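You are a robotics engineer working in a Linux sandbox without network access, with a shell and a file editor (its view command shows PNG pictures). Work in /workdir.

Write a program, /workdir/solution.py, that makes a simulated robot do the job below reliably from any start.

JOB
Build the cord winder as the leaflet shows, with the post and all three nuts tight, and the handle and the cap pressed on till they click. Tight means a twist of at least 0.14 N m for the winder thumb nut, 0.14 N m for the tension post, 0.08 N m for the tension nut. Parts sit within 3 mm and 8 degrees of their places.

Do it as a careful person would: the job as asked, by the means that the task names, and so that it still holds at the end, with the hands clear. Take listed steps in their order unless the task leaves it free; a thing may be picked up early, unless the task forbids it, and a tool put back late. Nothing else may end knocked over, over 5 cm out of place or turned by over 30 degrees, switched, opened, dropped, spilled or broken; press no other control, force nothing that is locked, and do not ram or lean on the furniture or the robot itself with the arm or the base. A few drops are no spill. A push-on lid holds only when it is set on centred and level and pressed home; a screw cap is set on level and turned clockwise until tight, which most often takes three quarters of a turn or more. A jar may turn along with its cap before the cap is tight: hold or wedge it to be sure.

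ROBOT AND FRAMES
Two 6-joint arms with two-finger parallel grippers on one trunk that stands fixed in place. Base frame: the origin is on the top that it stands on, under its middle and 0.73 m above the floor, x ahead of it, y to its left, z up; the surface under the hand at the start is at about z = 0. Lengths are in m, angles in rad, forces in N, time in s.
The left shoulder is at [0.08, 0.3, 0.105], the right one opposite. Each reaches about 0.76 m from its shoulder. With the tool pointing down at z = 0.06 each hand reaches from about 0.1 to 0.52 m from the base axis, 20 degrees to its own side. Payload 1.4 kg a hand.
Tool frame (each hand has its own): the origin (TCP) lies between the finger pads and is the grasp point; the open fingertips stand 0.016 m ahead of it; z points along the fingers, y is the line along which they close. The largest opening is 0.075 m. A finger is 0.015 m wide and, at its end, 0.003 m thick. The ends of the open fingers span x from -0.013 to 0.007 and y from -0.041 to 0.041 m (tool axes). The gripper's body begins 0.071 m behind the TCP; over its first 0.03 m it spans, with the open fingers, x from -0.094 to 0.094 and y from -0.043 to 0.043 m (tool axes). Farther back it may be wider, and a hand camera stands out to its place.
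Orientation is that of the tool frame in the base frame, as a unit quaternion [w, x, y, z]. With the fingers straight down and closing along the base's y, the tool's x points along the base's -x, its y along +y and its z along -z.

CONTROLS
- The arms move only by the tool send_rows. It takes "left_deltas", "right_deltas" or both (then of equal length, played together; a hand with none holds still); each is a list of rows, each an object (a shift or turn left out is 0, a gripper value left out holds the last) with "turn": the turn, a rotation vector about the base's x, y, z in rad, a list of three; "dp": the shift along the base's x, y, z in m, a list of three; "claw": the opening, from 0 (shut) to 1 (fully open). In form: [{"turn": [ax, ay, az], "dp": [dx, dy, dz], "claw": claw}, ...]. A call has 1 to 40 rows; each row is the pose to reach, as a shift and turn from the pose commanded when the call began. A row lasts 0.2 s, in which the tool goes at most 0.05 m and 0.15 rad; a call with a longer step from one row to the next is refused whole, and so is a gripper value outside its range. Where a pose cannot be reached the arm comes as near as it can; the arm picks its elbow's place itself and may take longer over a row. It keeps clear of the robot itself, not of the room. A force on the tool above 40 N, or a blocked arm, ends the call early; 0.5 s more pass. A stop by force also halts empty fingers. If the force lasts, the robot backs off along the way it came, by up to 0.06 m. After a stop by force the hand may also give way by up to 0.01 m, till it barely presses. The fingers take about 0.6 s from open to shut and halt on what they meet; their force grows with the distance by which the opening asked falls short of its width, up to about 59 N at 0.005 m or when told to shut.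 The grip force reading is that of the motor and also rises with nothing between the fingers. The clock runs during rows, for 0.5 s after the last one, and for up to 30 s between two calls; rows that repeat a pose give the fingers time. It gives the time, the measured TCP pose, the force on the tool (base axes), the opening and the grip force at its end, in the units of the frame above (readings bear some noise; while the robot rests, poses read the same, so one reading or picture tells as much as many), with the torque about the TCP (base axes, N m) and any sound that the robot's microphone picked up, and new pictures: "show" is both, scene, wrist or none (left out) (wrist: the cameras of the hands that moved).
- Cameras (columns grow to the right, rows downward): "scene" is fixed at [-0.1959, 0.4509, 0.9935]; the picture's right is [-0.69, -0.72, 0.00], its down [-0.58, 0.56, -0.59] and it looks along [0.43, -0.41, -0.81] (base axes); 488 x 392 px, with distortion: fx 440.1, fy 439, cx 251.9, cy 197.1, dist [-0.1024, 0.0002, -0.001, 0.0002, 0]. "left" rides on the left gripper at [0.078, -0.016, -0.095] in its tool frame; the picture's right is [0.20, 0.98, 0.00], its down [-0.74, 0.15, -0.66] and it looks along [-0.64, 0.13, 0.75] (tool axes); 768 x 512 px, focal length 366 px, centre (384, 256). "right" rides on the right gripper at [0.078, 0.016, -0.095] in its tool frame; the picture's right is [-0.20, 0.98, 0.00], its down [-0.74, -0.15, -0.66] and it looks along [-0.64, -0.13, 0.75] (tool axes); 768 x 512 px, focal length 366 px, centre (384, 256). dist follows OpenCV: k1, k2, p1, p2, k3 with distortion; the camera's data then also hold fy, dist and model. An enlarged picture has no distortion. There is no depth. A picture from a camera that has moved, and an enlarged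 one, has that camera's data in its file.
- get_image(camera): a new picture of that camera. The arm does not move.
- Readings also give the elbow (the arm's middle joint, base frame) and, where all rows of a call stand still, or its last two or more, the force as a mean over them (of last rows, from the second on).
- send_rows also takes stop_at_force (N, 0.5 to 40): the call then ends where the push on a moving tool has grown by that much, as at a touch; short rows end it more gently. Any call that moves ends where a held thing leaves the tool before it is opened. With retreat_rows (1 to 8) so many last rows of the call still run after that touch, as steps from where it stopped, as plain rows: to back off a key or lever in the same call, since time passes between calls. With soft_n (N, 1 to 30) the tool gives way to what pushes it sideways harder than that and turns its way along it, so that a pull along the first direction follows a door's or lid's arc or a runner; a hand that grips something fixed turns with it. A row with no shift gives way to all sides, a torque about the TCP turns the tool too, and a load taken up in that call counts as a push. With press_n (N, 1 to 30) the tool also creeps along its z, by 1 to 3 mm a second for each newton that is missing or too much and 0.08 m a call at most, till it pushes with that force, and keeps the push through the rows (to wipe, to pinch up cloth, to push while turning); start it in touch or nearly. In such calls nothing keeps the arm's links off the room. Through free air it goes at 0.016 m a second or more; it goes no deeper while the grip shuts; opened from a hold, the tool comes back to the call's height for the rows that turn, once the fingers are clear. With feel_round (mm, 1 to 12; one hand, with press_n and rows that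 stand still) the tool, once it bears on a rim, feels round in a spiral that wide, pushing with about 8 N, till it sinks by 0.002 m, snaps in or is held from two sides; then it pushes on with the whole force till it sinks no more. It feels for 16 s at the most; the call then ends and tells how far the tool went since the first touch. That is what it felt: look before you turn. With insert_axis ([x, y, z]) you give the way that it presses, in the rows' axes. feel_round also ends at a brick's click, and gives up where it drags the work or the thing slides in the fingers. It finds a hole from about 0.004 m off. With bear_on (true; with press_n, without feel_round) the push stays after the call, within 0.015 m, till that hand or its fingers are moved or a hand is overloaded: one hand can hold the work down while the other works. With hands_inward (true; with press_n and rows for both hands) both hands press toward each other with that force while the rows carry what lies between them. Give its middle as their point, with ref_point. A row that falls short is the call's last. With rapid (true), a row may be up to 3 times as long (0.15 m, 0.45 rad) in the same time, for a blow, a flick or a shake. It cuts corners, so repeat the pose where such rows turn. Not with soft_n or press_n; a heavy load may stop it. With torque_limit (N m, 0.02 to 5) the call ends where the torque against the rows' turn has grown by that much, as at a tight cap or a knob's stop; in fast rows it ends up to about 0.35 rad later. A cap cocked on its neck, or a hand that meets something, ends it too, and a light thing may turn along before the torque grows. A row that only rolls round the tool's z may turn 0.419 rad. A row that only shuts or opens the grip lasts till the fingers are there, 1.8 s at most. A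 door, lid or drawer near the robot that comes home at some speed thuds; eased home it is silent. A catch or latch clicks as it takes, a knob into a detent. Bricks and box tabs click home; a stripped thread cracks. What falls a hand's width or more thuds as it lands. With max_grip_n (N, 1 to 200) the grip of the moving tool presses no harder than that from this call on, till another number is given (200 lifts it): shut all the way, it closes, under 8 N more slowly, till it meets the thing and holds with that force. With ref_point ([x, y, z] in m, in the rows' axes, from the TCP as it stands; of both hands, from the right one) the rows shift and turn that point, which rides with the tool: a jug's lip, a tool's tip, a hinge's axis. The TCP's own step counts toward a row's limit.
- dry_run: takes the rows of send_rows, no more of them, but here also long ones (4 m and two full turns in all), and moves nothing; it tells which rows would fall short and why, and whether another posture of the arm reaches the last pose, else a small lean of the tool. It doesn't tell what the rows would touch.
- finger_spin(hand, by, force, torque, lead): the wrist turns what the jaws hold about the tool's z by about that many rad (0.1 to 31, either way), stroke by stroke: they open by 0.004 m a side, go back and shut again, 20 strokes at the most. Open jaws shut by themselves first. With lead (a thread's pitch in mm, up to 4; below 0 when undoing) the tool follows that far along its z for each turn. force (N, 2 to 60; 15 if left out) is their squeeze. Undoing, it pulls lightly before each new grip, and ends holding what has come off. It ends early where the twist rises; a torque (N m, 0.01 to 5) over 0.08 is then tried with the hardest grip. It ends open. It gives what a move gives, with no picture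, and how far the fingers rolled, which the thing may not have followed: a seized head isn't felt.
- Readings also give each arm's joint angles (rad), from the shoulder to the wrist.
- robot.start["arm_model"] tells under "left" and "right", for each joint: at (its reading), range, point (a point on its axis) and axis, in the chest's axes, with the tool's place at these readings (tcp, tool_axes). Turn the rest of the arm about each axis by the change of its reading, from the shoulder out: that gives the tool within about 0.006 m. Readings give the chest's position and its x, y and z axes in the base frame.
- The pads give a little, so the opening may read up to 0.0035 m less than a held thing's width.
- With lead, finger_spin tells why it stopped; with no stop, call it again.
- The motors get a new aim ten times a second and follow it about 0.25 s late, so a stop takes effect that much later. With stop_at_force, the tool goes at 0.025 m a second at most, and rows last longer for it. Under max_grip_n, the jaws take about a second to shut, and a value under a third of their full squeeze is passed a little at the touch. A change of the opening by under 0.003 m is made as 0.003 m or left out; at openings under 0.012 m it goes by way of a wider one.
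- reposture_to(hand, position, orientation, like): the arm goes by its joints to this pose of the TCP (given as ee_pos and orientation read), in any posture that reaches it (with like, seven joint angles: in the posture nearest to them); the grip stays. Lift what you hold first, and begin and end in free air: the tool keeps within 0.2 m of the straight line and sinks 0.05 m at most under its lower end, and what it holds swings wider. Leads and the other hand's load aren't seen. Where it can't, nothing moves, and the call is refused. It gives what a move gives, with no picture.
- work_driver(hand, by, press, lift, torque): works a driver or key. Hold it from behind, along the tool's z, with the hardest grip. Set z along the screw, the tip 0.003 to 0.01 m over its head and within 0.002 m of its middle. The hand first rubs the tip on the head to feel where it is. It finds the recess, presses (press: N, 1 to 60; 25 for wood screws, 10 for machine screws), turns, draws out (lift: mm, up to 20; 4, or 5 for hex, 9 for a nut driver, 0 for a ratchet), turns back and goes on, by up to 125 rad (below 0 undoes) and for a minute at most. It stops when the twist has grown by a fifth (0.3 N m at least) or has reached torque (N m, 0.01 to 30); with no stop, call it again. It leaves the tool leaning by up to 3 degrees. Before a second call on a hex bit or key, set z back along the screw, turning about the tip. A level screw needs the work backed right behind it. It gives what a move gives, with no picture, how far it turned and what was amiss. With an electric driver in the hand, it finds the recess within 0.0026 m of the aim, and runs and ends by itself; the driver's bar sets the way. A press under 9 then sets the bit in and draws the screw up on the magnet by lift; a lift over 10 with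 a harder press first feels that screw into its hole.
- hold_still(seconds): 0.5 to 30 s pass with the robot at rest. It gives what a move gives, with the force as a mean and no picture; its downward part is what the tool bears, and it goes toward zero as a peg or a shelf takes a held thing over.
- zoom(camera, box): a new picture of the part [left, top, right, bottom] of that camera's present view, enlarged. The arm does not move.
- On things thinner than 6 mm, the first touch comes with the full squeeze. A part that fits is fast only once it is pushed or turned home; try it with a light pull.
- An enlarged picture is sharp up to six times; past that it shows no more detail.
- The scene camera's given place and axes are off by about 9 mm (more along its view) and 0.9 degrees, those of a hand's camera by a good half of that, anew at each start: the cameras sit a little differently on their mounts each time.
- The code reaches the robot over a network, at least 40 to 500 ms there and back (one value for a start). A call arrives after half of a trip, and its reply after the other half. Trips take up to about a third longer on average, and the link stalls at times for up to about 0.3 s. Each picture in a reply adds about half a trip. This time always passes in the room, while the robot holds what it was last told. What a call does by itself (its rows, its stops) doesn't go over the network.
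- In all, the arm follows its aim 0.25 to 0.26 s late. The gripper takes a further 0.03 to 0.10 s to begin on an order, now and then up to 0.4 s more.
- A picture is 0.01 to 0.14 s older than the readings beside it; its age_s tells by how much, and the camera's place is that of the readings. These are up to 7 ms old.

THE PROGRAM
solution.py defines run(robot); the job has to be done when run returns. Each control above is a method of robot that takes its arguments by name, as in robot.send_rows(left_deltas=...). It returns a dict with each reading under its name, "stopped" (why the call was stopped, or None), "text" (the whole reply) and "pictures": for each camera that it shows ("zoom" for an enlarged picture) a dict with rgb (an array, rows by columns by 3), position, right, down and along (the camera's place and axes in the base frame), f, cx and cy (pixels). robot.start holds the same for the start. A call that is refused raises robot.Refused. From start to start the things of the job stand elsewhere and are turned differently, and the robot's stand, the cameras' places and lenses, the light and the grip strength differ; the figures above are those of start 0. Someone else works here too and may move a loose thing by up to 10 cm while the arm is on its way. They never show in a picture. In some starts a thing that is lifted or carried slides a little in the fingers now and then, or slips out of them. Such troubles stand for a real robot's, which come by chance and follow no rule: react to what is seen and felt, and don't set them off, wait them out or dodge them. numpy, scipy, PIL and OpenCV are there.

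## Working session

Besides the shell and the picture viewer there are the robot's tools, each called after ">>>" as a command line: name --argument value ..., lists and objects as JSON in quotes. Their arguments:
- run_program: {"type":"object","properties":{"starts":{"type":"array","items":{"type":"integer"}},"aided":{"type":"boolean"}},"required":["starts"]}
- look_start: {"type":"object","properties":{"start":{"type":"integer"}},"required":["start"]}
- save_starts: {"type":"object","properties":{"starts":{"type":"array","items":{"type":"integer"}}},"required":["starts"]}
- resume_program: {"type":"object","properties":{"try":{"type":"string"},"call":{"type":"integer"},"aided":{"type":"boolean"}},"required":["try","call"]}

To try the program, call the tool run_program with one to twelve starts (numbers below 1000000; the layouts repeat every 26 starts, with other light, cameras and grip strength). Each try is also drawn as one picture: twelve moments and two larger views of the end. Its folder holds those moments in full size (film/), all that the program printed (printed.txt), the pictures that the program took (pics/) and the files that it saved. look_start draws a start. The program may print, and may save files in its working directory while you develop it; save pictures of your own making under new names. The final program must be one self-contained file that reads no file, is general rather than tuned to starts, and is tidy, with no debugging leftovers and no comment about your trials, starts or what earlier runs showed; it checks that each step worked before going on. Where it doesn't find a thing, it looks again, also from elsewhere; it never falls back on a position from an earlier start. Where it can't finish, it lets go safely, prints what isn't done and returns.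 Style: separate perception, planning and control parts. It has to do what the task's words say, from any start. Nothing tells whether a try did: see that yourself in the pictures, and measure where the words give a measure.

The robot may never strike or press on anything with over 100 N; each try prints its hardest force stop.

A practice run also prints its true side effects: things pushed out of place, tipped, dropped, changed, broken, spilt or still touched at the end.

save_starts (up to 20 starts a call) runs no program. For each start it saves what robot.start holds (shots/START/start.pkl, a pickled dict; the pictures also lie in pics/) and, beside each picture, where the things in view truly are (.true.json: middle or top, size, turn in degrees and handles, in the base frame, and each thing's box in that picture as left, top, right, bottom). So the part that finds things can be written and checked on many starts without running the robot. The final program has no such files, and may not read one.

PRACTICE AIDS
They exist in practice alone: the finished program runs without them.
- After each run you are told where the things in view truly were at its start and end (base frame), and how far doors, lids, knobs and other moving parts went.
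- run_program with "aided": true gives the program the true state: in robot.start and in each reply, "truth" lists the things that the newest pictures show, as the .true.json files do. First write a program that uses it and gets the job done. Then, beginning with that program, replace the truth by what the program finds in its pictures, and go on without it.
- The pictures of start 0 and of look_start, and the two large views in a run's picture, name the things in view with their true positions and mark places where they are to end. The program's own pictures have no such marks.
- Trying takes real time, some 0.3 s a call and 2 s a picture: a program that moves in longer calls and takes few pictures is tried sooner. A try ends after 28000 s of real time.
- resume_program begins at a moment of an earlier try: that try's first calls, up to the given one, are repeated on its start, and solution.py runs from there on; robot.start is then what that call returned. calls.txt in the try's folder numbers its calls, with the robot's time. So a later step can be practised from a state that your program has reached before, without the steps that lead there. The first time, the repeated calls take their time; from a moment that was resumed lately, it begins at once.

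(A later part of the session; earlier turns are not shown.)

```bash
cd /workdir && cat src/g_planning.py src/h_control.py
```

```text
# ======================================================================================
# Planning: free space, routes, grasps and places
# ======================================================================================

CLEAR_SIGHT = unit([0, -0.38, 1])  # in a hand camera's axes: midway between the fingertips and the picture's edge


class Room:
    """The table and everything that is known to stand on it."""

    HORIZON = 30 * MM

    def __init__(self, things=()):
        self.things = list(things)

    def without(self, *things):
        return Room(thing for thing in self.things if thing not in things)

    def gaps(self, centres, radii, horizon):
        """The gap between each sphere and the nearest thing, as far as a horizon."""
        gaps, radii = np.full(len(centres), horizon), np.broadcast_to(radii, len(centres))
        squares = np.einsum("ij,ij->i", centres, centres)
        for thing in self.things:
            middle, reach = thing.middle, thing.mesh.size + horizon
            near = np.flatnonzero(squares - 2 * np.einsum("ij,j->i", centres, middle) + middle @ middle < (radii + reach) ** 2)
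            if len(near):
                distances = thing.mesh.distance(apply(inv(thing.pose), centres[near])) - radii[near]
                gaps[near] = np.minimum(gaps[near], distances)
        return gaps

    def clearance(self, spheres):
        """For each set of spheres (x, y, z, radius), the least gap to the table or a thing."""
        gaps = self.gaps(spheres[..., :3].reshape(-1, 3), spheres[..., 3].ravel(), self.HORIZON).reshape(spheres.shape[:-1])
        return np.minimum(gaps, spheres[..., 2] - spheres[..., 3]).min(-1)


def placed_spheres(poses, spheres):
    centres = apply_each(poses, spheres[:, :3])
    return np.concatenate([centres, np.broadcast_to(spheres[:, 3:], (*centres.shape[:-1], 1))], -1)


class Body:
    """One arm in the room, with its fingers at some gap and perhaps a load, given as spheres in the hand's frame."""

    LEVERS = np.array([0.45, 0.45, 0.4, 0.25, 0.2, 0.14])
    HIGH = np.array([-0.2, 0.12, -0.12, 0.0])
    MARGIN, JOINT_MARGIN = 16 * MM, 0.04

    def __init__(self, arm, room, gap, load=None):
        self.arm, self.room = arm, room
        self.spheres = hand_spheres(gap) if load is None else np.vstack([hand_spheres(gap), load])

    def clearance(self, q):
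        links = self.arm.links(q)
        spheres = [placed_spheres(links[..., i, :, :], group) for i, group in ARM_SPHERES.items()]
        return self.room.clearance(np.concatenate([*spheres, placed_spheres(self.arm.hand(q), self.spheres)], -2))

    def reaches(self, q):
        return self.arm.kinematics.margin(q) > self.JOINT_MARGIN

    def approach_cost(self, hands, lift, needed=0.0):
        """What it costs to come down on each of the hand's poses from a lift above; infinite where it cannot be done."""
        lifts = np.r_[0, np.arange(6 * MM, lift, 12 * MM), lift]
        q = self.arm.solve(np.stack([shifted(hands, height * EZ) for height in lifts], 1))
        margins = self.arm.kinematics.margin(q).min(1)
        costs, able = np.full(len(hands), np.inf), margins > self.JOINT_MARGIN
        if able.any():
            able[able] = self.clearance(q[able, 0]) > needed
        if able.any():
            gaps = self.clearance(q[able, 1:]).min(1)
            tight = np.maximum(1 - gaps / (7 * MM), 0)
            costs[able] = np.where(gaps > needed, 0.1 / margins[able] + 4 * tight ** 2, np.inf)
        return costs

    def length(self, path):
        return np.linalg.norm(np.diff(path, axis=0) * self.LEVERS, axis=1).sum()

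    def is_free(self, a, b, ends):
        """Whether the joints can run straight from a to b; near the route's ends the gap may be as small as there."""
        q = np.linspace(a, b, int(self.length([a, b]) / (12 * MM)) + 2)
        needed = np.full(len(q), self.MARGIN)
        for end, gap in ends:
            needed = np.minimum(needed, gap - MM + 0.15 * np.linalg.norm((q - end) * self.LEVERS, axis=1))
        return (self.clearance(q) >= needed).all()

    def ways_out(self, q, ends):
        """Free ways from q: straight up, and from there on toward the folded pose."""
        ways, rise = [], [q]
        for lift in (0, 30, 60, 100):
            top = self.arm.solve(shifted(self.arm.hand(q), lift * MM * EZ)) if lift else q
            if lift and not (self.reaches(top) and self.is_free(rise[-1], top, ends)):
                break
            rise = [q, top] if lift else rise
            ways.append(rise)
            for share in (0.35, 0.7, 1.0):
                folded = top + share * np.r_[0, self.HIGH - top[1:5], 0]
                if not self.is_free(top, folded, ends):
                    break
                ways.append([*rise, folded])
        return ways

    def route(self, start, goal):
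        """Joint angles to pass through, the goal included, or None."""
        ends = [(q, self.clearance(q)) for q in (start, goal)]
        if self.is_free(start, goal, ends):
            return [goal]
        outs, ins = (self.ways_out(q, ends) for q in (start, goal))
        pairs = sorted(((a, b) for a in outs for b in ins),
                       key=lambda pair: self.length([*pair[0], *pair[1][::-1]]) + 0.03 * (len(pair[0]) + len(pair[1])))
        for a, b in pairs[:30] + pairs[30::4]:
            if self.is_free(a[-1], b[-1], ends):
                return [*a[1:], *b[::-1]]
        random = np.random.default_rng(0)
        for _ in range(150):
            a, b = (ways[random.integers(len(ways))] for ways in (outs, ins))
            via = (a[-1] + b[-1]) / 2 + random.normal(0, [0.3, 0.3, 0.3, 0.4, 0.5, 1.0])
            if self.reaches(via) and self.is_free(a[-1], via, ends) and self.is_free(via, b[-1], ends):
                return [*a[1:], via, *b[::-1]]
        return None


class Grasp:
    """A pose of the hand in a part's frame, and the width of the part between the fingers."""

    PAD = np.array([0, 0, 10 * MM])
    ROOM_TO_TAKE, ROOM_TO_LEAVE, OVER_GROUND = (13 * MM, 7 * MM), 6 * MM, 1.5 * MM

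    def __init__(self, kind, hand, width, cost=0.0):
        self.kind, self.hand, self.width, self.cost = kind, hand, width, cost

    @property
    def lean(self):
        """The angle between the fingers and the part's downward axis."""
        return np.pi - tilt_of(self.hand)

    @property
    def load(self):
        return placed_spheres(inv(self.hand), self.kind.skin)

    @property
    def key(self):
        """The same for grasps that differ only by a turn that the part allows."""
        rows = self.hand[:3] if self.kind.sides else self.hand[2]
        return (self.width, *np.round(rows * [30, 30, 30, 500]).ravel())


def closing_directions(part, waist):
    R = part.pose[:3, :3]
    if part.kind.sides:
        directions = [R @ heading(angle * DEG) for angle in part.kind.sides[waist]]
        return [d for d in directions if abs(d[2]) < 0.5]
    level = np.cross(R[:, 2], EZ)
    if np.linalg.norm(level) > 0.55:
        return [unit(level), -unit(level)]
    directions = [unit(np.cross(R[:, 2], heading(angle))) for angle in full_circle(24)]
    return [d for d in directions if abs(d[2]) < 0.3]


def grasps_of(part):
    """The ways in which the fingers fit round a part as it lies."""
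    kind, T, grasps = part.kind, part.pose, []
    back, ground, rise = inv(T), kind.bottom(T), T[2, 2]
    for waist, (radius, low, high) in enumerate(kind.waists):
        heights = [low + 6 * MM] if rise > 0.8 else [high - 6 * MM] if rise < -0.8 else np.linspace(low + 5 * MM, high - 3 * MM, 3)
        for closing in closing_directions(part, waist):
            down = -T[:3, 2] * np.sign(rise) if abs(rise) > 0.8 else unit(closing * closing[2] - EZ)
            for lean in np.array([0, 8, 16, 24, 32, 37, 41, 45, -8, -16, -24, -32, -37]) * DEG:
                along = rot(closing * lean) @ down
                R = np.c_[np.cross(closing, along), closing, along]
                for height in heights:
                    hand = back @ pose(apply(T, height * EZ) - R @ Grasp.PAD, R)
                    if rise > 0.6:
                        hand = shifted(hand, max(low - apply(hand, FINGER_TIP)[:, 2].min(), 0) * EZ)
                    lowest = apply(T @ hand, FINGER_TIP)[:, 2].min() - abs(closing[2]) * (radius + 8 * MM)
                    hand = shifted(hand, max(ground + Grasp.OVER_GROUND - lowest, 0) * back[:3, 2])
                    grasps.append(Grasp(kind, hand, 2 * radius, 2.0 * waist + (lean / (50 * DEG)) ** 2 + 6 * abs(closing[2])))
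    return grasps


class Taking:
    """A grasp that an arm can come down on, with the gap to which it opens."""

    LIFT = 35 * MM

    def __init__(self, arm, grasp, gap, cost):
        self.arm, self.grasp, self.gap, self.cost = arm, grasp, gap, cost


def takings_of(arm, room, part, grasps):
    """The grasps that the arm can make, the cheapest first."""
    found = []
    for width in {grasp.width for grasp in grasps}:
        waiting = [grasp for grasp in grasps if grasp.width == width]
        for extra, spare in enumerate(Grasp.ROOM_TO_TAKE):
            if not waiting:
                break
            gap = min(width + spare, FULL_OPENING)
            hands = part.pose @ np.array([grasp.hand for grasp in waiting])
            costs = Body(arm, room.without(part), gap).approach_cost(hands, Taking.LIFT)
            costs[part.mesh.distance(placed_spheres(inv(part.pose) @ hands, hand_spheres(gap))[..., :3].reshape(-1, 3))
                  .reshape(len(hands), -1).min(1) < 1.5 * MM] = np.inf
            found += [Taking(arm, g, gap, g.cost + cost + 1.5 * extra) for g, cost in zip(waiting, costs) if cost < np.inf]
            waiting = [g for g, cost in zip(waiting, costs) if cost > 2]
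    return sorted(found, key=lambda taking: taking.cost)


class Goal:
    """Poses in which a part may be left, each with a cost, and the lift from which it has to come down on them."""

    def __init__(self, poses, costs, lift, steepest=np.pi):
        self.poses, self.costs, self.lift, self.steepest = poses, np.broadcast_to(costs, len(poses)), lift, steepest

    def best(self, arm, room, grasp):
        """The cost and the pose of the best way to leave a part so held."""
        hands = self.poses @ grasp.hand
        leans = np.pi - tilt_of(hands)
        costs = self.costs + 2 * (leans / (50 * DEG)) ** 2
        costs[(leans > 65 * DEG) | (grasp.lean > self.steepest)] = np.inf
        open_ways = costs < np.inf
        if open_ways.any():
            costs[open_ways] += Body(arm, room, grasp.width + Grasp.ROOM_TO_LEAVE).approach_cost(hands[open_ways], self.lift)
        return costs.min(), self.poses[costs.argmin()]


def free_spots(room, ground, arms, part, count=6):
    """Roomy places within the outline of ground points that all the arms reach with ease, and their costs."""
    faces = ConvexHull(ground[:, :2]).equations
    spots = lattice(np.arange(0.1, 0.62, 0.02), np.arange(-0.56, 0.57, 0.02), [8 * MM])
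    spots = spots[(spots[:, :2] @ faces[:, :2].T + faces[:, 2]).max(1) < 0]
    gaps = room.gaps(spots, np.linalg.norm(part.mesh.vertices[:, :2], axis=1).max(), 70 * MM)
    costs = np.where(gaps > 14 * MM, (1 - gaps / (70 * MM)) ** 2 * 6, np.inf) + np.linalg.norm(spots - part.middle, axis=1)
    for arm in arms:
        costs += ((np.linalg.norm((spots - arm.kinematics.origin)[:, :2], axis=1) - 0.31) / 0.12) ** 4
    chosen = []
    while len(chosen) < count and costs.min() < 12:
        chosen.append((spots[costs.argmin()] * [1, 1, 0], costs.min()))
        costs[np.linalg.norm(spots - spots[costs.argmin()], axis=1) < 0.05] = np.inf
    return chosen


def table_goal(grasp, spots, rests):
    """Leaving a part on the table in one of some resting poses, or so near it that it drops into it."""
    kind, closing, poses, costs = grasp.kind, grasp.hand[:3, 1], [], []
    downs = [-rest[2, :3] for rest in rests]
    if not kind.sides:
        tilts = [tilt_of(rest) for rest in rests] + [np.pi - tilt_of(rest) for rest in rests if kind.reversible]
        downs = [rot(unit(closing * [1, 1, 0]) * sign * tilt) @ -EZ for tilt in tilts for sign in ((1, -1) if np.sin(tilt) > 0.1 else (1,))]
    for down in downs:
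        if abs(down @ closing) > 0.2:
            continue
        for slack in (0, 4, -4, 8, -8) if angle_between(down, grasp.hand[:3, 2]) > 35 * DEG else (0,):
            T = kind.grounded(pose(rotation=rot(swing_between(rot(closing * slack * DEG) @ down, -EZ))), 0.0)
            T = shifted(T, -apply(T, kind.mesh.centre) * [1, 1, 0])
            for spot, cost in spots:
                poses += list(shifted(hinged(twist(EZ), full_circle(12)) @ T, spot))
                costs += [cost + (slack / 5) ** 2] * 12
    return Goal(np.array(poses or [np.eye(4)]), costs or np.inf, Taking.LIFT)


def plan_transfer(arm, room, part, goal_for, takings):
    """The cheapest of the takings, counting the way to leave the part; goal_for gives the Goal for a grasp."""
    best, least, known, rest = None, np.inf, {}, room.without(part)
    for taking in takings:
        if taking.cost >= least:
            break
        key = taking.grasp.key
        if key not in known:
            known[key] = goal_for(taking.grasp).best(arm, rest, taking.grasp)[0]
        if taking.cost + known[key] < least:
            best, least = taking, taking.cost + known[key]
    return least, best


def random_postures(arm, count=20000):
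    """Joint angles with the hand well over the table and its camera looking down."""
    low, high = [-2.0, -0.7, -0.6, -1.7, -0.9, -1.95], [2.0, 0.9, 0.8, -0.08, 0.9, 1.95]
    q = np.random.default_rng(1).uniform(low, high, (count, 6))
    hands = np.concatenate([arm.hand(batch) for batch in np.array_split(q, 20)])
    return q[(hands[:, 2, 3] > 0.09) & (hands[:, 2, 3] < 0.42) & ((hands @ arm.mount)[:, 2, 2] < -0.45)]


def sharpness(view, q, points):
    """For each posture and point, the pixels to a millimetre of table; zero where the hand's camera would not see it."""
    cameras = view.arm.camera(q)
    seen = apply_each(inv(cameras), points)
    pixels = view.picture.project(seen)
    u, v = np.clip(pixels, 0, view.picture.bounds[1]).astype(int).transpose(2, 0, 1)
    clear = view.picture.contains(pixels, 20) & (seen[..., 2] > 0.05) & ~view.hand_mask(view.picture, 16)[v, u]
    distances = np.linalg.norm(seen, axis=-1)
    steepness = (cameras[:, None, 2, 3] - points[:, 2]) / distances
    return clear * (steepness > 0.45) * view.picture.f * MM / distances * np.sqrt(np.abs(steepness))


def viewing_postures(body, start, point, radius, avoid=(), axis=None):
    """Joint angles that give a near, slanting and unhindered view of a point, the best first.

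    avoid: directions not to look from. axis: a level direction along which to look, if it can be done."""
    arm = body.arm
    lean, side, roll, distances = lattice([-0.5, -0.25, 0, 0.25, 0.5, 0.8], [-0.6, -0.3, 0, 0.3, 0.6], np.linspace(-1.9, 1.9, 9),
                                          [0.19, 0.23, 0.28, 0.35]).T
    hands = upright(*point, azimuth(point - arm.kinematics.origin)) @ hinged(twist(EY), -lean) @ hinged(twist(EX), side)
    hands = hands @ hinged(twist(EZ), roll) @ pose(rotation=Kinematics.TOOL[:3, :3])
    targets = apply(arm.mount, CLEAR_SIGHT * distances[:, None])
    hands[:, :3, 3] -= np.einsum("nij,nj->ni", hands[:, :3, :3], targets)
    q = arm.solve(hands)
    able = body.reaches(q) & (hands[:, 2, 3] > 0.08)
    q, distances, directions = q[able], distances[able], unit((hands[able] @ arm.mount)[:, :3, 3] - point)
    costs = (np.arccos(directions[:, 2]) / (38 * DEG) - 1) ** 2 * 3 + 8 * np.abs(distances - 4.2 * radius)
    costs += np.linalg.norm((q - start) * Body.LEVERS, axis=1)
    for direction in avoid:
        costs += 4 * np.maximum(directions @ direction - 0.5, 0)
    if axis is not None:
        costs += 8 * np.maximum(0.55 - np.abs(directions @ axis), 0)
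    lines = point + directions[:, None] * np.linspace(radius + 12 * MM, 0.17, 12)[:, None]
    gaps = body.room.gaps(lines.reshape(-1, 3), 0.0, Room.HORIZON).reshape(-1, 12).min(1)
    return q[np.argsort(costs + 3 * np.maximum(1 - gaps / min(radius, 15 * MM), 0))]


def screwing_arcs(body, hand, axis, needed):
    """The unbroken ranges of turns about a vertical axis through which the hand can go, each as lowest and highest."""
    turns = np.arange(-6.3, 6.3, 0.05)
    q = body.arm.solve(hinged(twist(EZ, axis), turns) @ hand)
    free = body.arm.kinematics.margin(q) > 0.08
    free[free] = body.clearance(q[free]) > needed
    return [(turns[span][0], turns[span][-1]) for span, in ndimage.find_objects(ndimage.label(free)[0])]


def first_reachable(body, start, postures, tries=12):
    """The route to the first of the postures that is clear of everything and can be got to, or None."""
    for batch in np.array_split(postures, len(postures) // 60 + 1):
        for q in batch[body.clearance(batch) > Body.MARGIN + 4 * MM] if len(batch) else ():
            route, tries = body.route(start, q), tries - 1
            if route or not tries:
                return route
    return None


# ======================================================================================
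# Control: the arms
# ======================================================================================

class Trouble(Exception):
    """A step did not go as planned; the job looks again and tries anew."""


class Arm:
    """Moves one arm by its joints, making up for their friction, and keeps what it last read."""

    DRAG = np.array([4.5, 8.5, 9.0, 6.0, 6.0, 6.0]) * 1e-3
    STIFFNESS = np.array([100.0, 120.0, 100.0, 10.0, 10.0, 10.0])
    ROW_SHIFT, ROW_TURN, ROWS = 0.048, 0.145, 40

    def __init__(self, robot, model):
        self.robot, self.model, self.side, self.kinematics = robot, model, model.side, model.kinematics
        self.q, self.lag, self.reply = self.kinematics.from_reply(robot.start), np.zeros(6), robot.start
        self.aim, self.way, self.heard = None, np.zeros(6), ""

    @property
    def gap(self):
        return self.reply[self.side + "_finger_gap"]

    @property
    def force(self):
        return np.array(self.reply[self.side + "_contact_force"])

    @property
    def hand(self):
        return self.model.hand(self.q, self.lag)

    def read(self, reply, path=()):
        """Take in a reply; the joints are taken to have come there along the path."""
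        q = self.kinematics.from_reply(reply)
        trail = np.array([self.q, *path]) if len(path) else np.array([self.q, q])
        steps = np.diff(trail, axis=0)
        share = np.abs(steps) + 1e-9
        for step in steps + (q - trail[-1]) * share / share.sum(0):
            self.lag = np.clip(self.lag - step / TrueArm.PLAY, -1, 1)
        self.q, self.reply = q, reply

    def reposture(self, q):
        """Let the robot go to the joint angles by itself, which also makes its command known."""
        T = self.kinematics.forward(q)
        x, y, z, w = Rotation.from_matrix(T[:3, :3]).as_quat()
        self.read(self.robot.reposture_to(hand=self.side, position=T[:3, 3].tolist(), orientation=[w, x, y, z]))
        self.aim, self.way = np.array(q), np.zeros(6)

    def command(self, aims, path=(), claw=None, **options):
        """Send joint commands as rows, splitting the steps that are too long."""
        if self.aim is None:
            self.reposture(self.q)
        rows, last = [], self.aim
        for aim in np.clip(aims, self.kinematics.lower + 0.004, self.kinematics.upper - 0.004):
            step = difference(self.kinematics.forward(aim), self.kinematics.forward(last))
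            count = int(max(np.linalg.norm(step[:3]) / self.ROW_SHIFT, np.linalg.norm(step[3:]) / self.ROW_TURN)) + 1
            rows, last = [*rows, *np.linspace(last, aim, count + 1)[1:]], aim
        while rows:
            origin = self.kinematics.forward(self.aim)
            steps = [difference(T, origin) for T in self.kinematics.forward(np.array(rows[:self.ROWS]))]
            count = next((i for i, step in enumerate(steps) if np.linalg.norm(step[3:]) > 2.9), len(steps))
            deltas = [{"dp": step[:3].tolist(), "turn": step[3:].tolist()} for step in steps[:count]]
            if claw is not None:
                deltas[0]["claw"] = float(np.clip(claw / FULL_OPENING, 0, 1))
            reply = self.robot.send_rows(**{self.side + "_deltas": deltas}, **options)
            self.aim, rows = rows[count - 1], rows[count:]
            self.heard += str(reply.get("heard", ""))
            if reply["stopped"]:
                self.read(reply)
                self.aim = None
                raise Trouble(f"the {self.side} arm was stopped: {reply['stopped']}")
        self.read(reply, path)

    def follow(self, path, push=0.0, **options):
        """Run through readings, one for each row, each joint commanded ahead by its friction."""
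        aims, last = [], self.q
        for q in path:
            moving = np.abs(q - last) > 4e-4
            self.way, last = np.where(moving, np.sign(q - last), self.way), np.where(moving, q, last)
            aims.append(q + self.way * self.DRAG)
        self.command(np.array(aims) + push, path, **options)

    def move(self, waypoints, speed=1.0, **options):
        """Run the joints straight from one waypoint to the next, slowing down at each."""
        path, last = [], self.q
        for q in waypoints:
            poses = self.kinematics.forward(np.linspace(last, q, 9))
            steps = np.array([difference(b, a) for a, b in zip(poses, poses[1:])])
            rows = 8 * max(np.linalg.norm(steps[:, :3], axis=1).max() / 0.042, np.linalg.norm(steps[:, 3:], axis=1).max() / 0.13)
            path += [last + share * (q - last) for share in eased(rows / speed)]
            last = q
        self.follow(path, **options)

    def line(self, goal, pace):
        """Readings that take the true hand straight to a pose, by about pace metres a row."""
        start = self.model.hand(self.q)
        step = difference(goal, start)
        rows = max(np.linalg.norm(step[:3]) / pace, np.linalg.norm(step[3:]) / 0.12)
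        path = self.model.solve(np.array([nudged(start, share * step) for share in eased(rows)]))
        if self.kinematics.margin(path).min() < 0:
            raise Trouble(f"the {self.side} arm cannot reach that far")
        return path

    def glide(self, goal, pace=15 * MM, **options):
        self.follow(self.line(goal, pace), **options)

    def wound(self, q, point, wrench):
        """By how much the joints' commands must lead for the hand to exert a force at a point, and a moment."""
        return self.model.sensitivity(q, self.lag, point)[:, :6].T @ wrench / self.STIFFNESS

    def exert(self, point, force=(0, 0, 0), moment=(0, 0, 0)):
        lead = self.wound(self.q, point, np.r_[force, moment])
        self.command([self.q + lead + np.clip(lead, -self.DRAG, self.DRAG)] * 2)

    def relax(self):
        self.way = np.zeros(6)
        self.command([self.q])

    def circle(self, hand, axis, start, end, force=0.0, **options):
        """Turn the hand's pose about a vertical axis from one angle to another, pressing down with a force."""
        turns = start + (end - start) * eased(abs(end - start) / 0.135)
        path = self.model.solve(hinged(twist(EZ, axis), turns) @ hand)
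        push = np.array([self.wound(q, axis, np.r_[0, 0, -force, 0, 0, 0]) for q in path])
        self.follow(path, push, **options)

    def trim(self, point, target, tolerance, tries=6):
        """Bring a point of the hand's frame over a target, moving only the wrist, whose steps are the finest."""
        for _ in range(tries):
            now = apply(self.hand, point)
            if np.linalg.norm((target - now)[:2]) < tolerance:
                break
            step = np.zeros(6)
            step[3:5] = np.linalg.solve(self.model.sensitivity(self.q, self.lag, now)[:2, 3:5], (target - now)[:2])
            step[np.abs(step) < 0.45 * tolerance / Body.LEVERS] = 0
            self.way = np.sign(step)
            self.command([self.q + step + self.way * (self.DRAG + TrueArm.PLAY * (self.way * self.lag + 1))])

    def set_gap(self, gap):
        self.command([self.q if self.aim is None else self.aim], claw=gap, max_grip_n=200)

    def grip(self, force):
        self.command([self.q if self.aim is None else self.aim], claw=0.0, max_grip_n=force)

    def view(self):
        reply = self.robot.get_image(camera=self.side)
        return View(self.model, self.q, self.lag, self.gap, Picture(reply["pictures"][self.side]))

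    def enlarged(self, view, point, radius):
        """An enlarged picture of what lies within a radius of a point."""
        seen = apply(inv(view.camera), point)
        size = np.array([view.picture.width, view.picture.height])
        half = np.clip(view.picture.f * radius / max(seen[2], 0.03), 43, 255) * np.array([1.5, 1])
        middle = np.clip(view.picture.project(seen), half, size - half)
        reply = self.robot.zoom(camera=self.side, box=np.r_[middle - half, middle + half].astype(int).tolist())
        return Picture(reply["pictures"]["zoom"])


def eased(rows):
    """The shares of a way at the ends of about so many rows, beginning and ending slowly."""
    count = int(np.ceil(rows + 2.2)) if rows > 0.8 else 1 + int(rows > 0.3)
    paces = np.minimum(np.minimum(np.arange(1, count + 1) * 0.45, np.arange(count, 0, -1) ** 1.5 * 0.17), 1)
    return np.cumsum(paces) / paces.sum()
```

```bash
cd /workdir && cat src/i_rig.py src/j_skills.py src/k_job.py
```

```text
# ======================================================================================
# Control: getting about and looking
# ======================================================================================

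class Rig:
    """Both arms in the room. One of them works at a time, while the other is parked."""

    # Joint angles of the right arm, mirrored for the left one.
    PARKED = np.array([0, -0.45, 0.4, -0.1, 0, 0])
    FIRST_VIEWS = np.array([[0.3, -0.2, -0.1, -0.1, 0.6, -1.9], [0.75, -0.55, 0.45, -0.1, 0, 0],
                            [1.05, -0.4, 0.2, -0.15, -0.6, 1.9], [0.55, -0.35, 0.1, -0.15, -0.8, 1.9]])

    def __init__(self, robot):
        self.calibration = Calibration(robot.start)
        self.arms = {side: Arm(robot, model) for side, model in self.calibration.arms.items()}
        self.room = Room([Thing(POLE, np.eye(4))] + [Thing(SHOULDER, upright(*arm.kinematics.origin[:2])) for arm in self.arms.values()])
        self.postures = {side: random_postures(arm.model) for side, arm in self.arms.items()}
        self.working, self.last_view = None, {}

    @staticmethod
    def sided(arm, q):
        return q * (1 if arm.side == "right" else np.array([-1, 1, 1, 1, -1, -1]))

    def other(self, arm):
        return self.arms["left" if arm.side == "right" else "right"]

    def room_of(self, arm):
        """The room with the other arm parked in it."""
        return Room([*self.room.things, Thing(FOLDED_ARM, upright(*self.other(arm).kinematics.origin[:2]))])

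    def body(self, arm, gap=0.0, load=None, without=()):
        return Body(arm.model, self.room_of(arm).without(*without), max(gap, arm.gap), load)

    def use(self, arm):
        if self.working not in (None, arm):
            self.park(self.working)
        self.working = arm

    def park(self, arm):
        self.travel(arm, self.PARKED)
        self.working = None

    def travel(self, arm, q, gap=None, load=None, without=()):
        """Go to joint angles by a free route, setting the fingers to a gap on the way."""
        route = self.body(arm, gap or 0.0, load, without).route(arm.q, q)
        if route is None:
            raise Trouble(f"there is no free way for the {arm.side} arm")
        arm.move(route, claw=gap)

    def look(self, arm):
        self.last_view[arm.side] = view = arm.view()
        return view

    def fold(self):
        for arm in self.arms.values():
            arm.reposture(self.PARKED)

    def first_views(self, arm):
        """Look over the middle of the table from near the shoulder, and find where the camera sits on the hand."""
        views = []
        self.use(arm)
        for q, gap in zip(self.sided(arm, self.FIRST_VIEWS), (30 * MM, 15 * MM, FULL_OPENING, 15 * MM)):
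            self.travel(arm, q, gap)
            views.append(self.look(arm))
        arm.model.mount, support = fit_mount(views)
        if support < 0.35:
            raise Trouble(f"the {arm.side} camera does not show its fingers")
        return views

    def calibrate(self, arm, count):
        """Look at the plate from the postures that tell most about the arm."""
        plate, postures, views = self.calibration.plate, self.postures[arm.side], []
        outline = apply(plate, lattice(np.linspace(-150, 120, 6), [-45, 45], [PLATE_TOP]) * MM)
        quality = sharpness(self.last_view[arm.side], postures, outline)
        worth = np.sqrt(np.minimum(quality, 1.3).mean(1)) * ((quality > 0).mean(1) > 0.7)
        choice = np.argsort(-worth * np.random.default_rng(2).uniform(0.7, 1, len(worth)))[:min(300, (worth > 0).sum())]
        self.use(arm)
        choice = choice[self.body(arm).clearance(postures[choice]) > Body.MARGIN + 4 * MM][:80]
        for _ in range(min(count, len(choice))):
            choice = np.array(sorted(choice, key=lambda i: -worth[i] * self.calibration.gain(arm.side, postures[i])))
            route = first_reachable(self.body(arm), arm.q, postures[choice])
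            if route is None:
                break
            arm.move(route)
            choice = choice[np.abs(postures[choice] - route[-1]).max(1) > 0.01]
            views.append(self.look(arm))
            sight_plate(self.calibration, views[-1])
        return views

    def look_at(self, arm, point, radius, avoid=(), axis=None):
        """Bring the camera near a point, looking from none of the directions to avoid. Gives the view, or None."""
        self.use(arm)
        body = self.body(arm)
        route = first_reachable(body, arm.q, viewing_postures(body, arm.q, point, radius, avoid, axis))
        if route is None:
            return None
        arm.move(route)
        return self.look(arm)

    def nearest_arm(self, point):
        return min(self.arms.values(), key=lambda arm: np.linalg.norm((arm.kinematics.origin - point)[:2]))

    def misplacement(self, view, load=()):
        """The motion that takes things on the plate from where they are to where this view shows them."""
        plate, back = self.calibration.plate, inv(view.camera)
        near = [thing for thing in (*self.room.things, *load) if thing.kind and np.linalg.norm(thing.middle - plate[:3, 3]) < 0.22]
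        fit = fit_in_view(view, PLATE, plate, 9 * self.calibration.doubt(view, plate[:3, 3]), (7, 5, 3, 2, 2),
                          others=[(thing.mesh, back @ thing.pose) for thing in near], count=1000)
        if fit.support < 0.4:
            return np.eye(4)
        self.calibration.add(view, fit)
        return view.camera @ fit.pose @ inv(plate)


# ======================================================================================
# Control: taking, leaving and fitting parts
# ======================================================================================

class Hold:
    """A part in a hand."""

    def __init__(self, rig, arm, part, grasp):
        self.rig, self.arm, self.part, self.kind, self.grasp = rig, arm, part, part.kind, grasp

    @classmethod
    def take(cls, rig, part, taking):
        """Go over a part, look at it once more, come down, grip it and lift it."""
        arm, grasp = rig.arms[taking.arm.side], taking.grasp
        rig.use(arm)
        rig.travel(arm, arm.model.solve(shifted(part.pose @ grasp.hand, Taking.LIFT * EZ)), taking.gap)
        view = rig.look(arm)
        picture = arm.enlarged(view, part.middle, part.mesh.size + 8 * MM)
        fit = refit_part(view, picture, part, 5 * MM, rig.room.without(part).things)
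        if fit.support < 0.3:
            raise Trouble(f"the {part.kind.name} is not where it was")
        part.pose = view.camera @ fit.pose
        goal = part.pose @ grasp.hand
        arm.glide(shifted(goal, 22 * MM * EZ))
        arm.trim(Grasp.PAD, apply(goal, Grasp.PAD), 1.5 * MM, 2)
        arm.glide(goal, 7 * MM)
        for _ in range(3):
            miss = apply(goal, Grasp.PAD) - apply(arm.hand, Grasp.PAD)
            if np.linalg.norm(miss[:2]) < 1.8 * MM and miss[2] > -1.2 * MM:
                break
            arm.glide(shifted(goal, 0.3 * miss))
        arm.grip(part.kind.squeeze)
        hold = cls(rig, arm, part, Grasp(part.kind, centred(inv(part.pose) @ arm.hand), grasp.width))
        if not hold.is_held():
            hold.let_go(Taking.LIFT)
            raise Trouble(f"the fingers did not close on the {part.kind.name}")
        rig.room.things.remove(part)
        arm.glide(shifted(arm.hand, Taking.LIFT * EZ), 10 * MM)
        return hold

    @property
    def pose(self):
        return self.arm.hand @ inv(self.grasp.hand)

    def is_held(self):
        return -4.5 * MM < self.arm.gap - self.grasp.width < 2.5 * MM

    def look(self):
        """Find how the part sits between the fingers. Gives the view."""
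        view = self.rig.look(self.arm)
        picture = self.arm.enlarged(view, apply(self.pose, self.part.mesh.centre), self.part.mesh.size + 6 * MM)
        fit = fit_load(view, picture, self.kind, self.grasp.hand)
        if fit.support > 0.25:
            self.grasp = Grasp(self.kind, inv(self.arm.model.mount @ fit.pose), self.grasp.width)
        return view

    def carry_over(self, goal):
        """Carry the part to the lift above the best pose of a goal. Gives that pose."""
        cost, T = goal.best(self.arm.model, self.rig.room_of(self.arm), self.grasp)
        if cost == np.inf:
            raise Trouble(f"the {self.kind.name} cannot be left as it is held")
        self.rig.travel(self.arm, self.arm.model.solve(shifted(T, goal.lift * EZ) @ self.grasp.hand), load=self.grasp.load)
        return T

    def glide(self, T, pace=15 * MM, **options):
        return self.arm.glide(T @ self.grasp.hand, pace, **options)

    def let_go(self, lift):
        self.part.pose = self.pose
        self.arm.relax()
        self.arm.set_gap(min(self.grasp.width + Grasp.ROOM_TO_LEAVE + MM, FULL_OPENING))
        self.arm.glide(shifted(self.arm.hand, lift * EZ), 10 * MM)
        if self.part not in self.rig.room.things:
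            self.rig.room.things.append(self.part)

    def lead_through(self, seat, gate, tooth=0.0):
        """Lower the part past a height over its seat at which it may catch. Gives the seat as turned, or None."""
        arm, random = self.arm, np.random.default_rng(round(self.arm.reply["clock"]))
        foot = apply(inv(self.grasp.hand), self.kind.height * EZ * (seat[2, 2] < 0))
        for attempt in range(12 if tooth else 6):
            aim = turned(seat, tooth * ((attempt + 1) // 2) * (-1) ** attempt * EZ)
            if attempt > 1 and not tooth:
                aim = shifted(aim, heading(random.uniform(0, 2 * np.pi)) * 0.35 * MM * attempt)
            target = apply(aim @ self.grasp.hand, foot)
            self.glide(shifted(aim, (gate + 3 * MM) * EZ), 8 * MM)
            if not tooth:
                arm.trim(foot, target, 0.5 * MM, 4)
            e0 = apply(arm.hand, foot) - target  #DEV
            self.glide(shifted(aim, (gate - 7 * MM) * EZ), 2.5 * MM)
            DEV.gate(self, gate, attempt, e0, apply(arm.hand, foot) - target)  #DEV
            if (apply(arm.hand, foot) - target)[2] < gate - 2.8 * MM:
                return aim
        return None

    def press_home(self):
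        """Press down ever harder till the part clicks. Tells whether it did."""
        arm = self.arm
        arm.grip(200)
        for force in (8, 15, 22, 28, 34, 40, 45):
            arm.exert(self.pose[:3, 3], -force * EZ)
            DEV.say('press', force, arm.force, self.pose[2, 3] * 1e3, arm.heard)  #DEV
            if "snap" in arm.heard or "click" in arm.heard:
                return True
            if arm.force[2] > 32:
                break
        return False

    def set_down(self, goal):
        T = self.carry_over(goal)
        self.look()
        self.glide(shifted(T, 5 * MM * EZ))
        self.glide(shifted(T, -2 * MM * EZ), 3 * MM)
        self.let_go(Taking.LIFT)


def centred(hand):
    """The hand's pose in a part's frame once the fingers have brought the part's axis midway between them."""
    pad = apply(hand, Grasp.PAD)
    hand = turned(hand, swing_between(hand[:3, 1], hand[:3, 1] * [1, 1, 0]), pad)
    return shifted(hand, -(pad @ hand[:3, 1]) * hand[:3, 1])


# ======================================================================================
# The job
# ======================================================================================

class Step:
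    """One part of the leaflet and its place on the plate, or on the crank wheel where x is None (lengths in mm).

    gates: the heights over its place at which it has to find a way in.
    tooth: the turn in degrees by which to feel for teeth or flats at the last gate.
    twist: the torque in N m that makes it tight. snaps: it is pressed on till it clicks."""

    def __init__(self, name, kind, x, z, gates, tooth=0, twist=0.0, snaps=False, flipped=False):
        self.name, self.kind, self.on_crank, self.twist, self.snaps = name, kind, x is None, twist, snaps
        self.place = pose(np.array([PIN_X if x is None else x, 0, z]) * MM) @ (kind.flip if flipped else np.eye(4))
        self.gates, self.tooth = np.array(gates) * MM, tooth * DEG


STEPS = [Step("reel pinion", PINION, REEL_X, 16, [80.4, 71.5]),
         Step("idler gear", IDLER, IDLER_X, 16, [26.4, 19.5, 9.4], tooth=4),
         Step("crank wheel", CRANK, CRANK_X, 16, [48, 39.5, 9.4], tooth=3),
         Step("crank handle", HANDLE, None, 38.5, [23.5], snaps=True),
         Step("idler cap", CAP, IDLER_X, 36.5, [5.9], snaps=True),
         Step("thumb nut on the crank wheel", THUMB_NUT, CRANK_X, 55, [9], twist=0.14),
         Step("drive flange", DRIVE_FLANGE, REEL_X, 29.2, [67.2, 56.8, 5.8], tooth=12),
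         Step("reel core", CORE, REEL_X, 34.2, [62.2, 6.7]),
         Step("top flange", TOP_FLANGE, REEL_X, 71.2, [25.2, 14.8, 7]),
         Step("thumb nut on the reel", THUMB_NUT, REEL_X, 87, [9.4], twist=0.14),
         Step("tension post", POST, POST_X, 5.9, [8.1], twist=0.14),
         Step("lower tension disc", DISC, POST_X, 46, [26.2]),
         Step("upper tension disc", DISC, POST_X, 50.7, [25.2], flipped=True),
         Step("tension spring", SPRING, POST_X, 51.7, [24.2]),
         Step("cord guide", GUIDE, SLOT_X, 2, [12]),
         Step("tension nut", TENSION_NUT, POST_X, 66, [9.9], twist=0.08)]


class Job:
    """Builds the winder step by step."""

    GOOD_PLAN = 9.0

    def __init__(self, rig):
        self.rig, self.room, self.built, self.random = rig, rig.room, {}, np.random.default_rng(3)

    @property
    def loose(self):
        return [thing for thing in self.room.things if thing.kind and thing not in self.built.values()]

    def seat_of(self, step):
        base = next(part.pose for part in self.built.values() if part.kind is CRANK) if step.on_crank else self.rig.calibration.plate
        return base @ step.place

    def goal_of(self, step):
        kind = step.kind
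        turns = np.pi + np.arange(-75, 76, 7.5) * DEG if kind is CRANK else np.array([0, np.pi]) if kind is GUIDE else full_circle(24)
        costs = 3 * np.abs(turns - np.pi) * (kind is CRANK)
        steepest = np.pi if kind in (POST, HANDLE) else 10 * DEG if step.twist or step.snaps else 42 * DEG
        return Goal(spun(self.seat_of(step), turns), costs, step.gates[0] + 9 * MM, steepest)

    def best_transfer(self, part, goal_for, takings):
        plans = [plan_transfer(arm.model, self.rig.room_of(arm), part, functools.partial(goal_for, arm), takings[arm.side])
                 for arm in self.rig.arms.values()]
        return min(plans, key=lambda plan: plan[0])

    def takings(self, part):
        grasps = grasps_of(part)
        return {side: takings_of(arm.model, self.rig.room_of(arm), part, grasps) for side, arm in self.rig.arms.items()}

    def set_aside(self, part, takings, rests, towards):
        """Move a part to a roomy place that the arm nearest to a point reaches, in the first of the rests that can be had."""
        ground = np.vstack([apply(thing.pose, thing.mesh.vertices) for thing in self.room.things
                            if thing.kind or thing.mesh in (PLATE, BOARD, SHOULDER)])
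        spots = {arm: free_spots(self.room.without(part), ground, {arm.model, self.rig.nearest_arm(towards).model}, part)
                 for arm in self.rig.arms.values()}
        for rest in rests:
            def goal_for(arm, grasp):
                return table_goal(grasp, spots[arm], [rest])
            cost, taking = self.best_transfer(part, goal_for, takings)
            if taking:
                DEV.say(' aside', part.kind.name, taking.arm.side, 'cost %.1f lean %.0f to tilt %.0f' % (cost, taking.grasp.lean / DEG, tilt_of(rest) / DEG))  #DEV
                hold = Hold.take(self.rig, part, taking)
                hold.set_down(goal_for(hold.arm, hold.grasp))
                return True
        return False

    def fetch(self, step):
        """Take the step's part so that it can be put in its place, first turning it or moving it nearer if need be."""
        goal, kind = self.goal_of(step), step.kind
        for _ in range(6):
            part = self.find(step)
            takings = self.takings(part)
            cost, taking = self.best_transfer(part, lambda arm, grasp: goal, takings)
            DEV.say(' plan %.1f' % cost, taking and (taking.arm.side, round(taking.grasp.lean / DEG)))  #DEV
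            if cost < self.GOOD_PLAN:
                return Hold.take(self.rig, part, taking), goal
            now = min(kind.rests, key=lambda rest: kind.apart(-part.pose[2, :3], -rest[2, :3]))
            better = [rest for rest in sorted(kind.rests, key=tilt_of) if tilt_of(rest) < tilt_of(now) - 0.1 and kind is not POST]
            if not self.set_aside(part, takings, [*better, now], goal.poses[0, :3, 3]):
                raise Trouble(f"the {kind.name} cannot be taken as it lies")
        raise Trouble(f"the {kind.name} cannot be brought the right way up")

    def sight_seat(self, step, hold, seat):
        """Where the seat is for the hand as it stands, from a picture that also shows how it holds its part."""
        view = hold.look()
        load = Thing(hold.part.mesh, hold.pose, hold.kind)
        shift = self.rig.misplacement(view, [load])
        if not step.on_crank:
            return shift @ seat
        crank = next(part for part in self.built.values() if part.kind is CRANK)
        picture = hold.arm.enlarged(view, crank.middle, crank.mesh.size + 10 * MM)
        fit = fit_seated(view, picture, CRANK, shift @ crank.pose, [*self.room.without(crank).things, load])
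        DEV.say('  crank', fit.support, fit.visible, difference(view.camera @ fit.pose, shift @ crank.pose) * DEV.U6)  #DEV
        if fit.support < 0.35:
            return shift @ seat
        return pose(apply(view.camera @ fit.pose, step.place[:3, 3]), seat[:3, :3])

    def put_on(self, step):
        hold, goal = self.fetch(step)
        planned = hold.carry_over(goal)
        hold.arm.heard = ""
        for _ in range(3):
            seat = self.sight_seat(step, hold, planned)
            DEV.hover(hold, seat, planned)  #DEV
            seat = hold.lead_through(seat, step.gates[0])
            if seat is not None:
                break
            hold.glide(shifted(planned, goal.lift * EZ))
        for gate in step.gates[1:]:
            if seat is not None:
                seat = hold.lead_through(seat, gate, step.tooth * (gate == step.gates[-1]))
        if seat is None:
            raise Trouble(f"the {step.name} does not go on")
        if step.gates[-1] > 9 * MM and not step.twist:
            hold.glide(shifted(seat, (5 if step.snaps else -3) * MM * EZ), 5 * MM)
        return hold, seat
```

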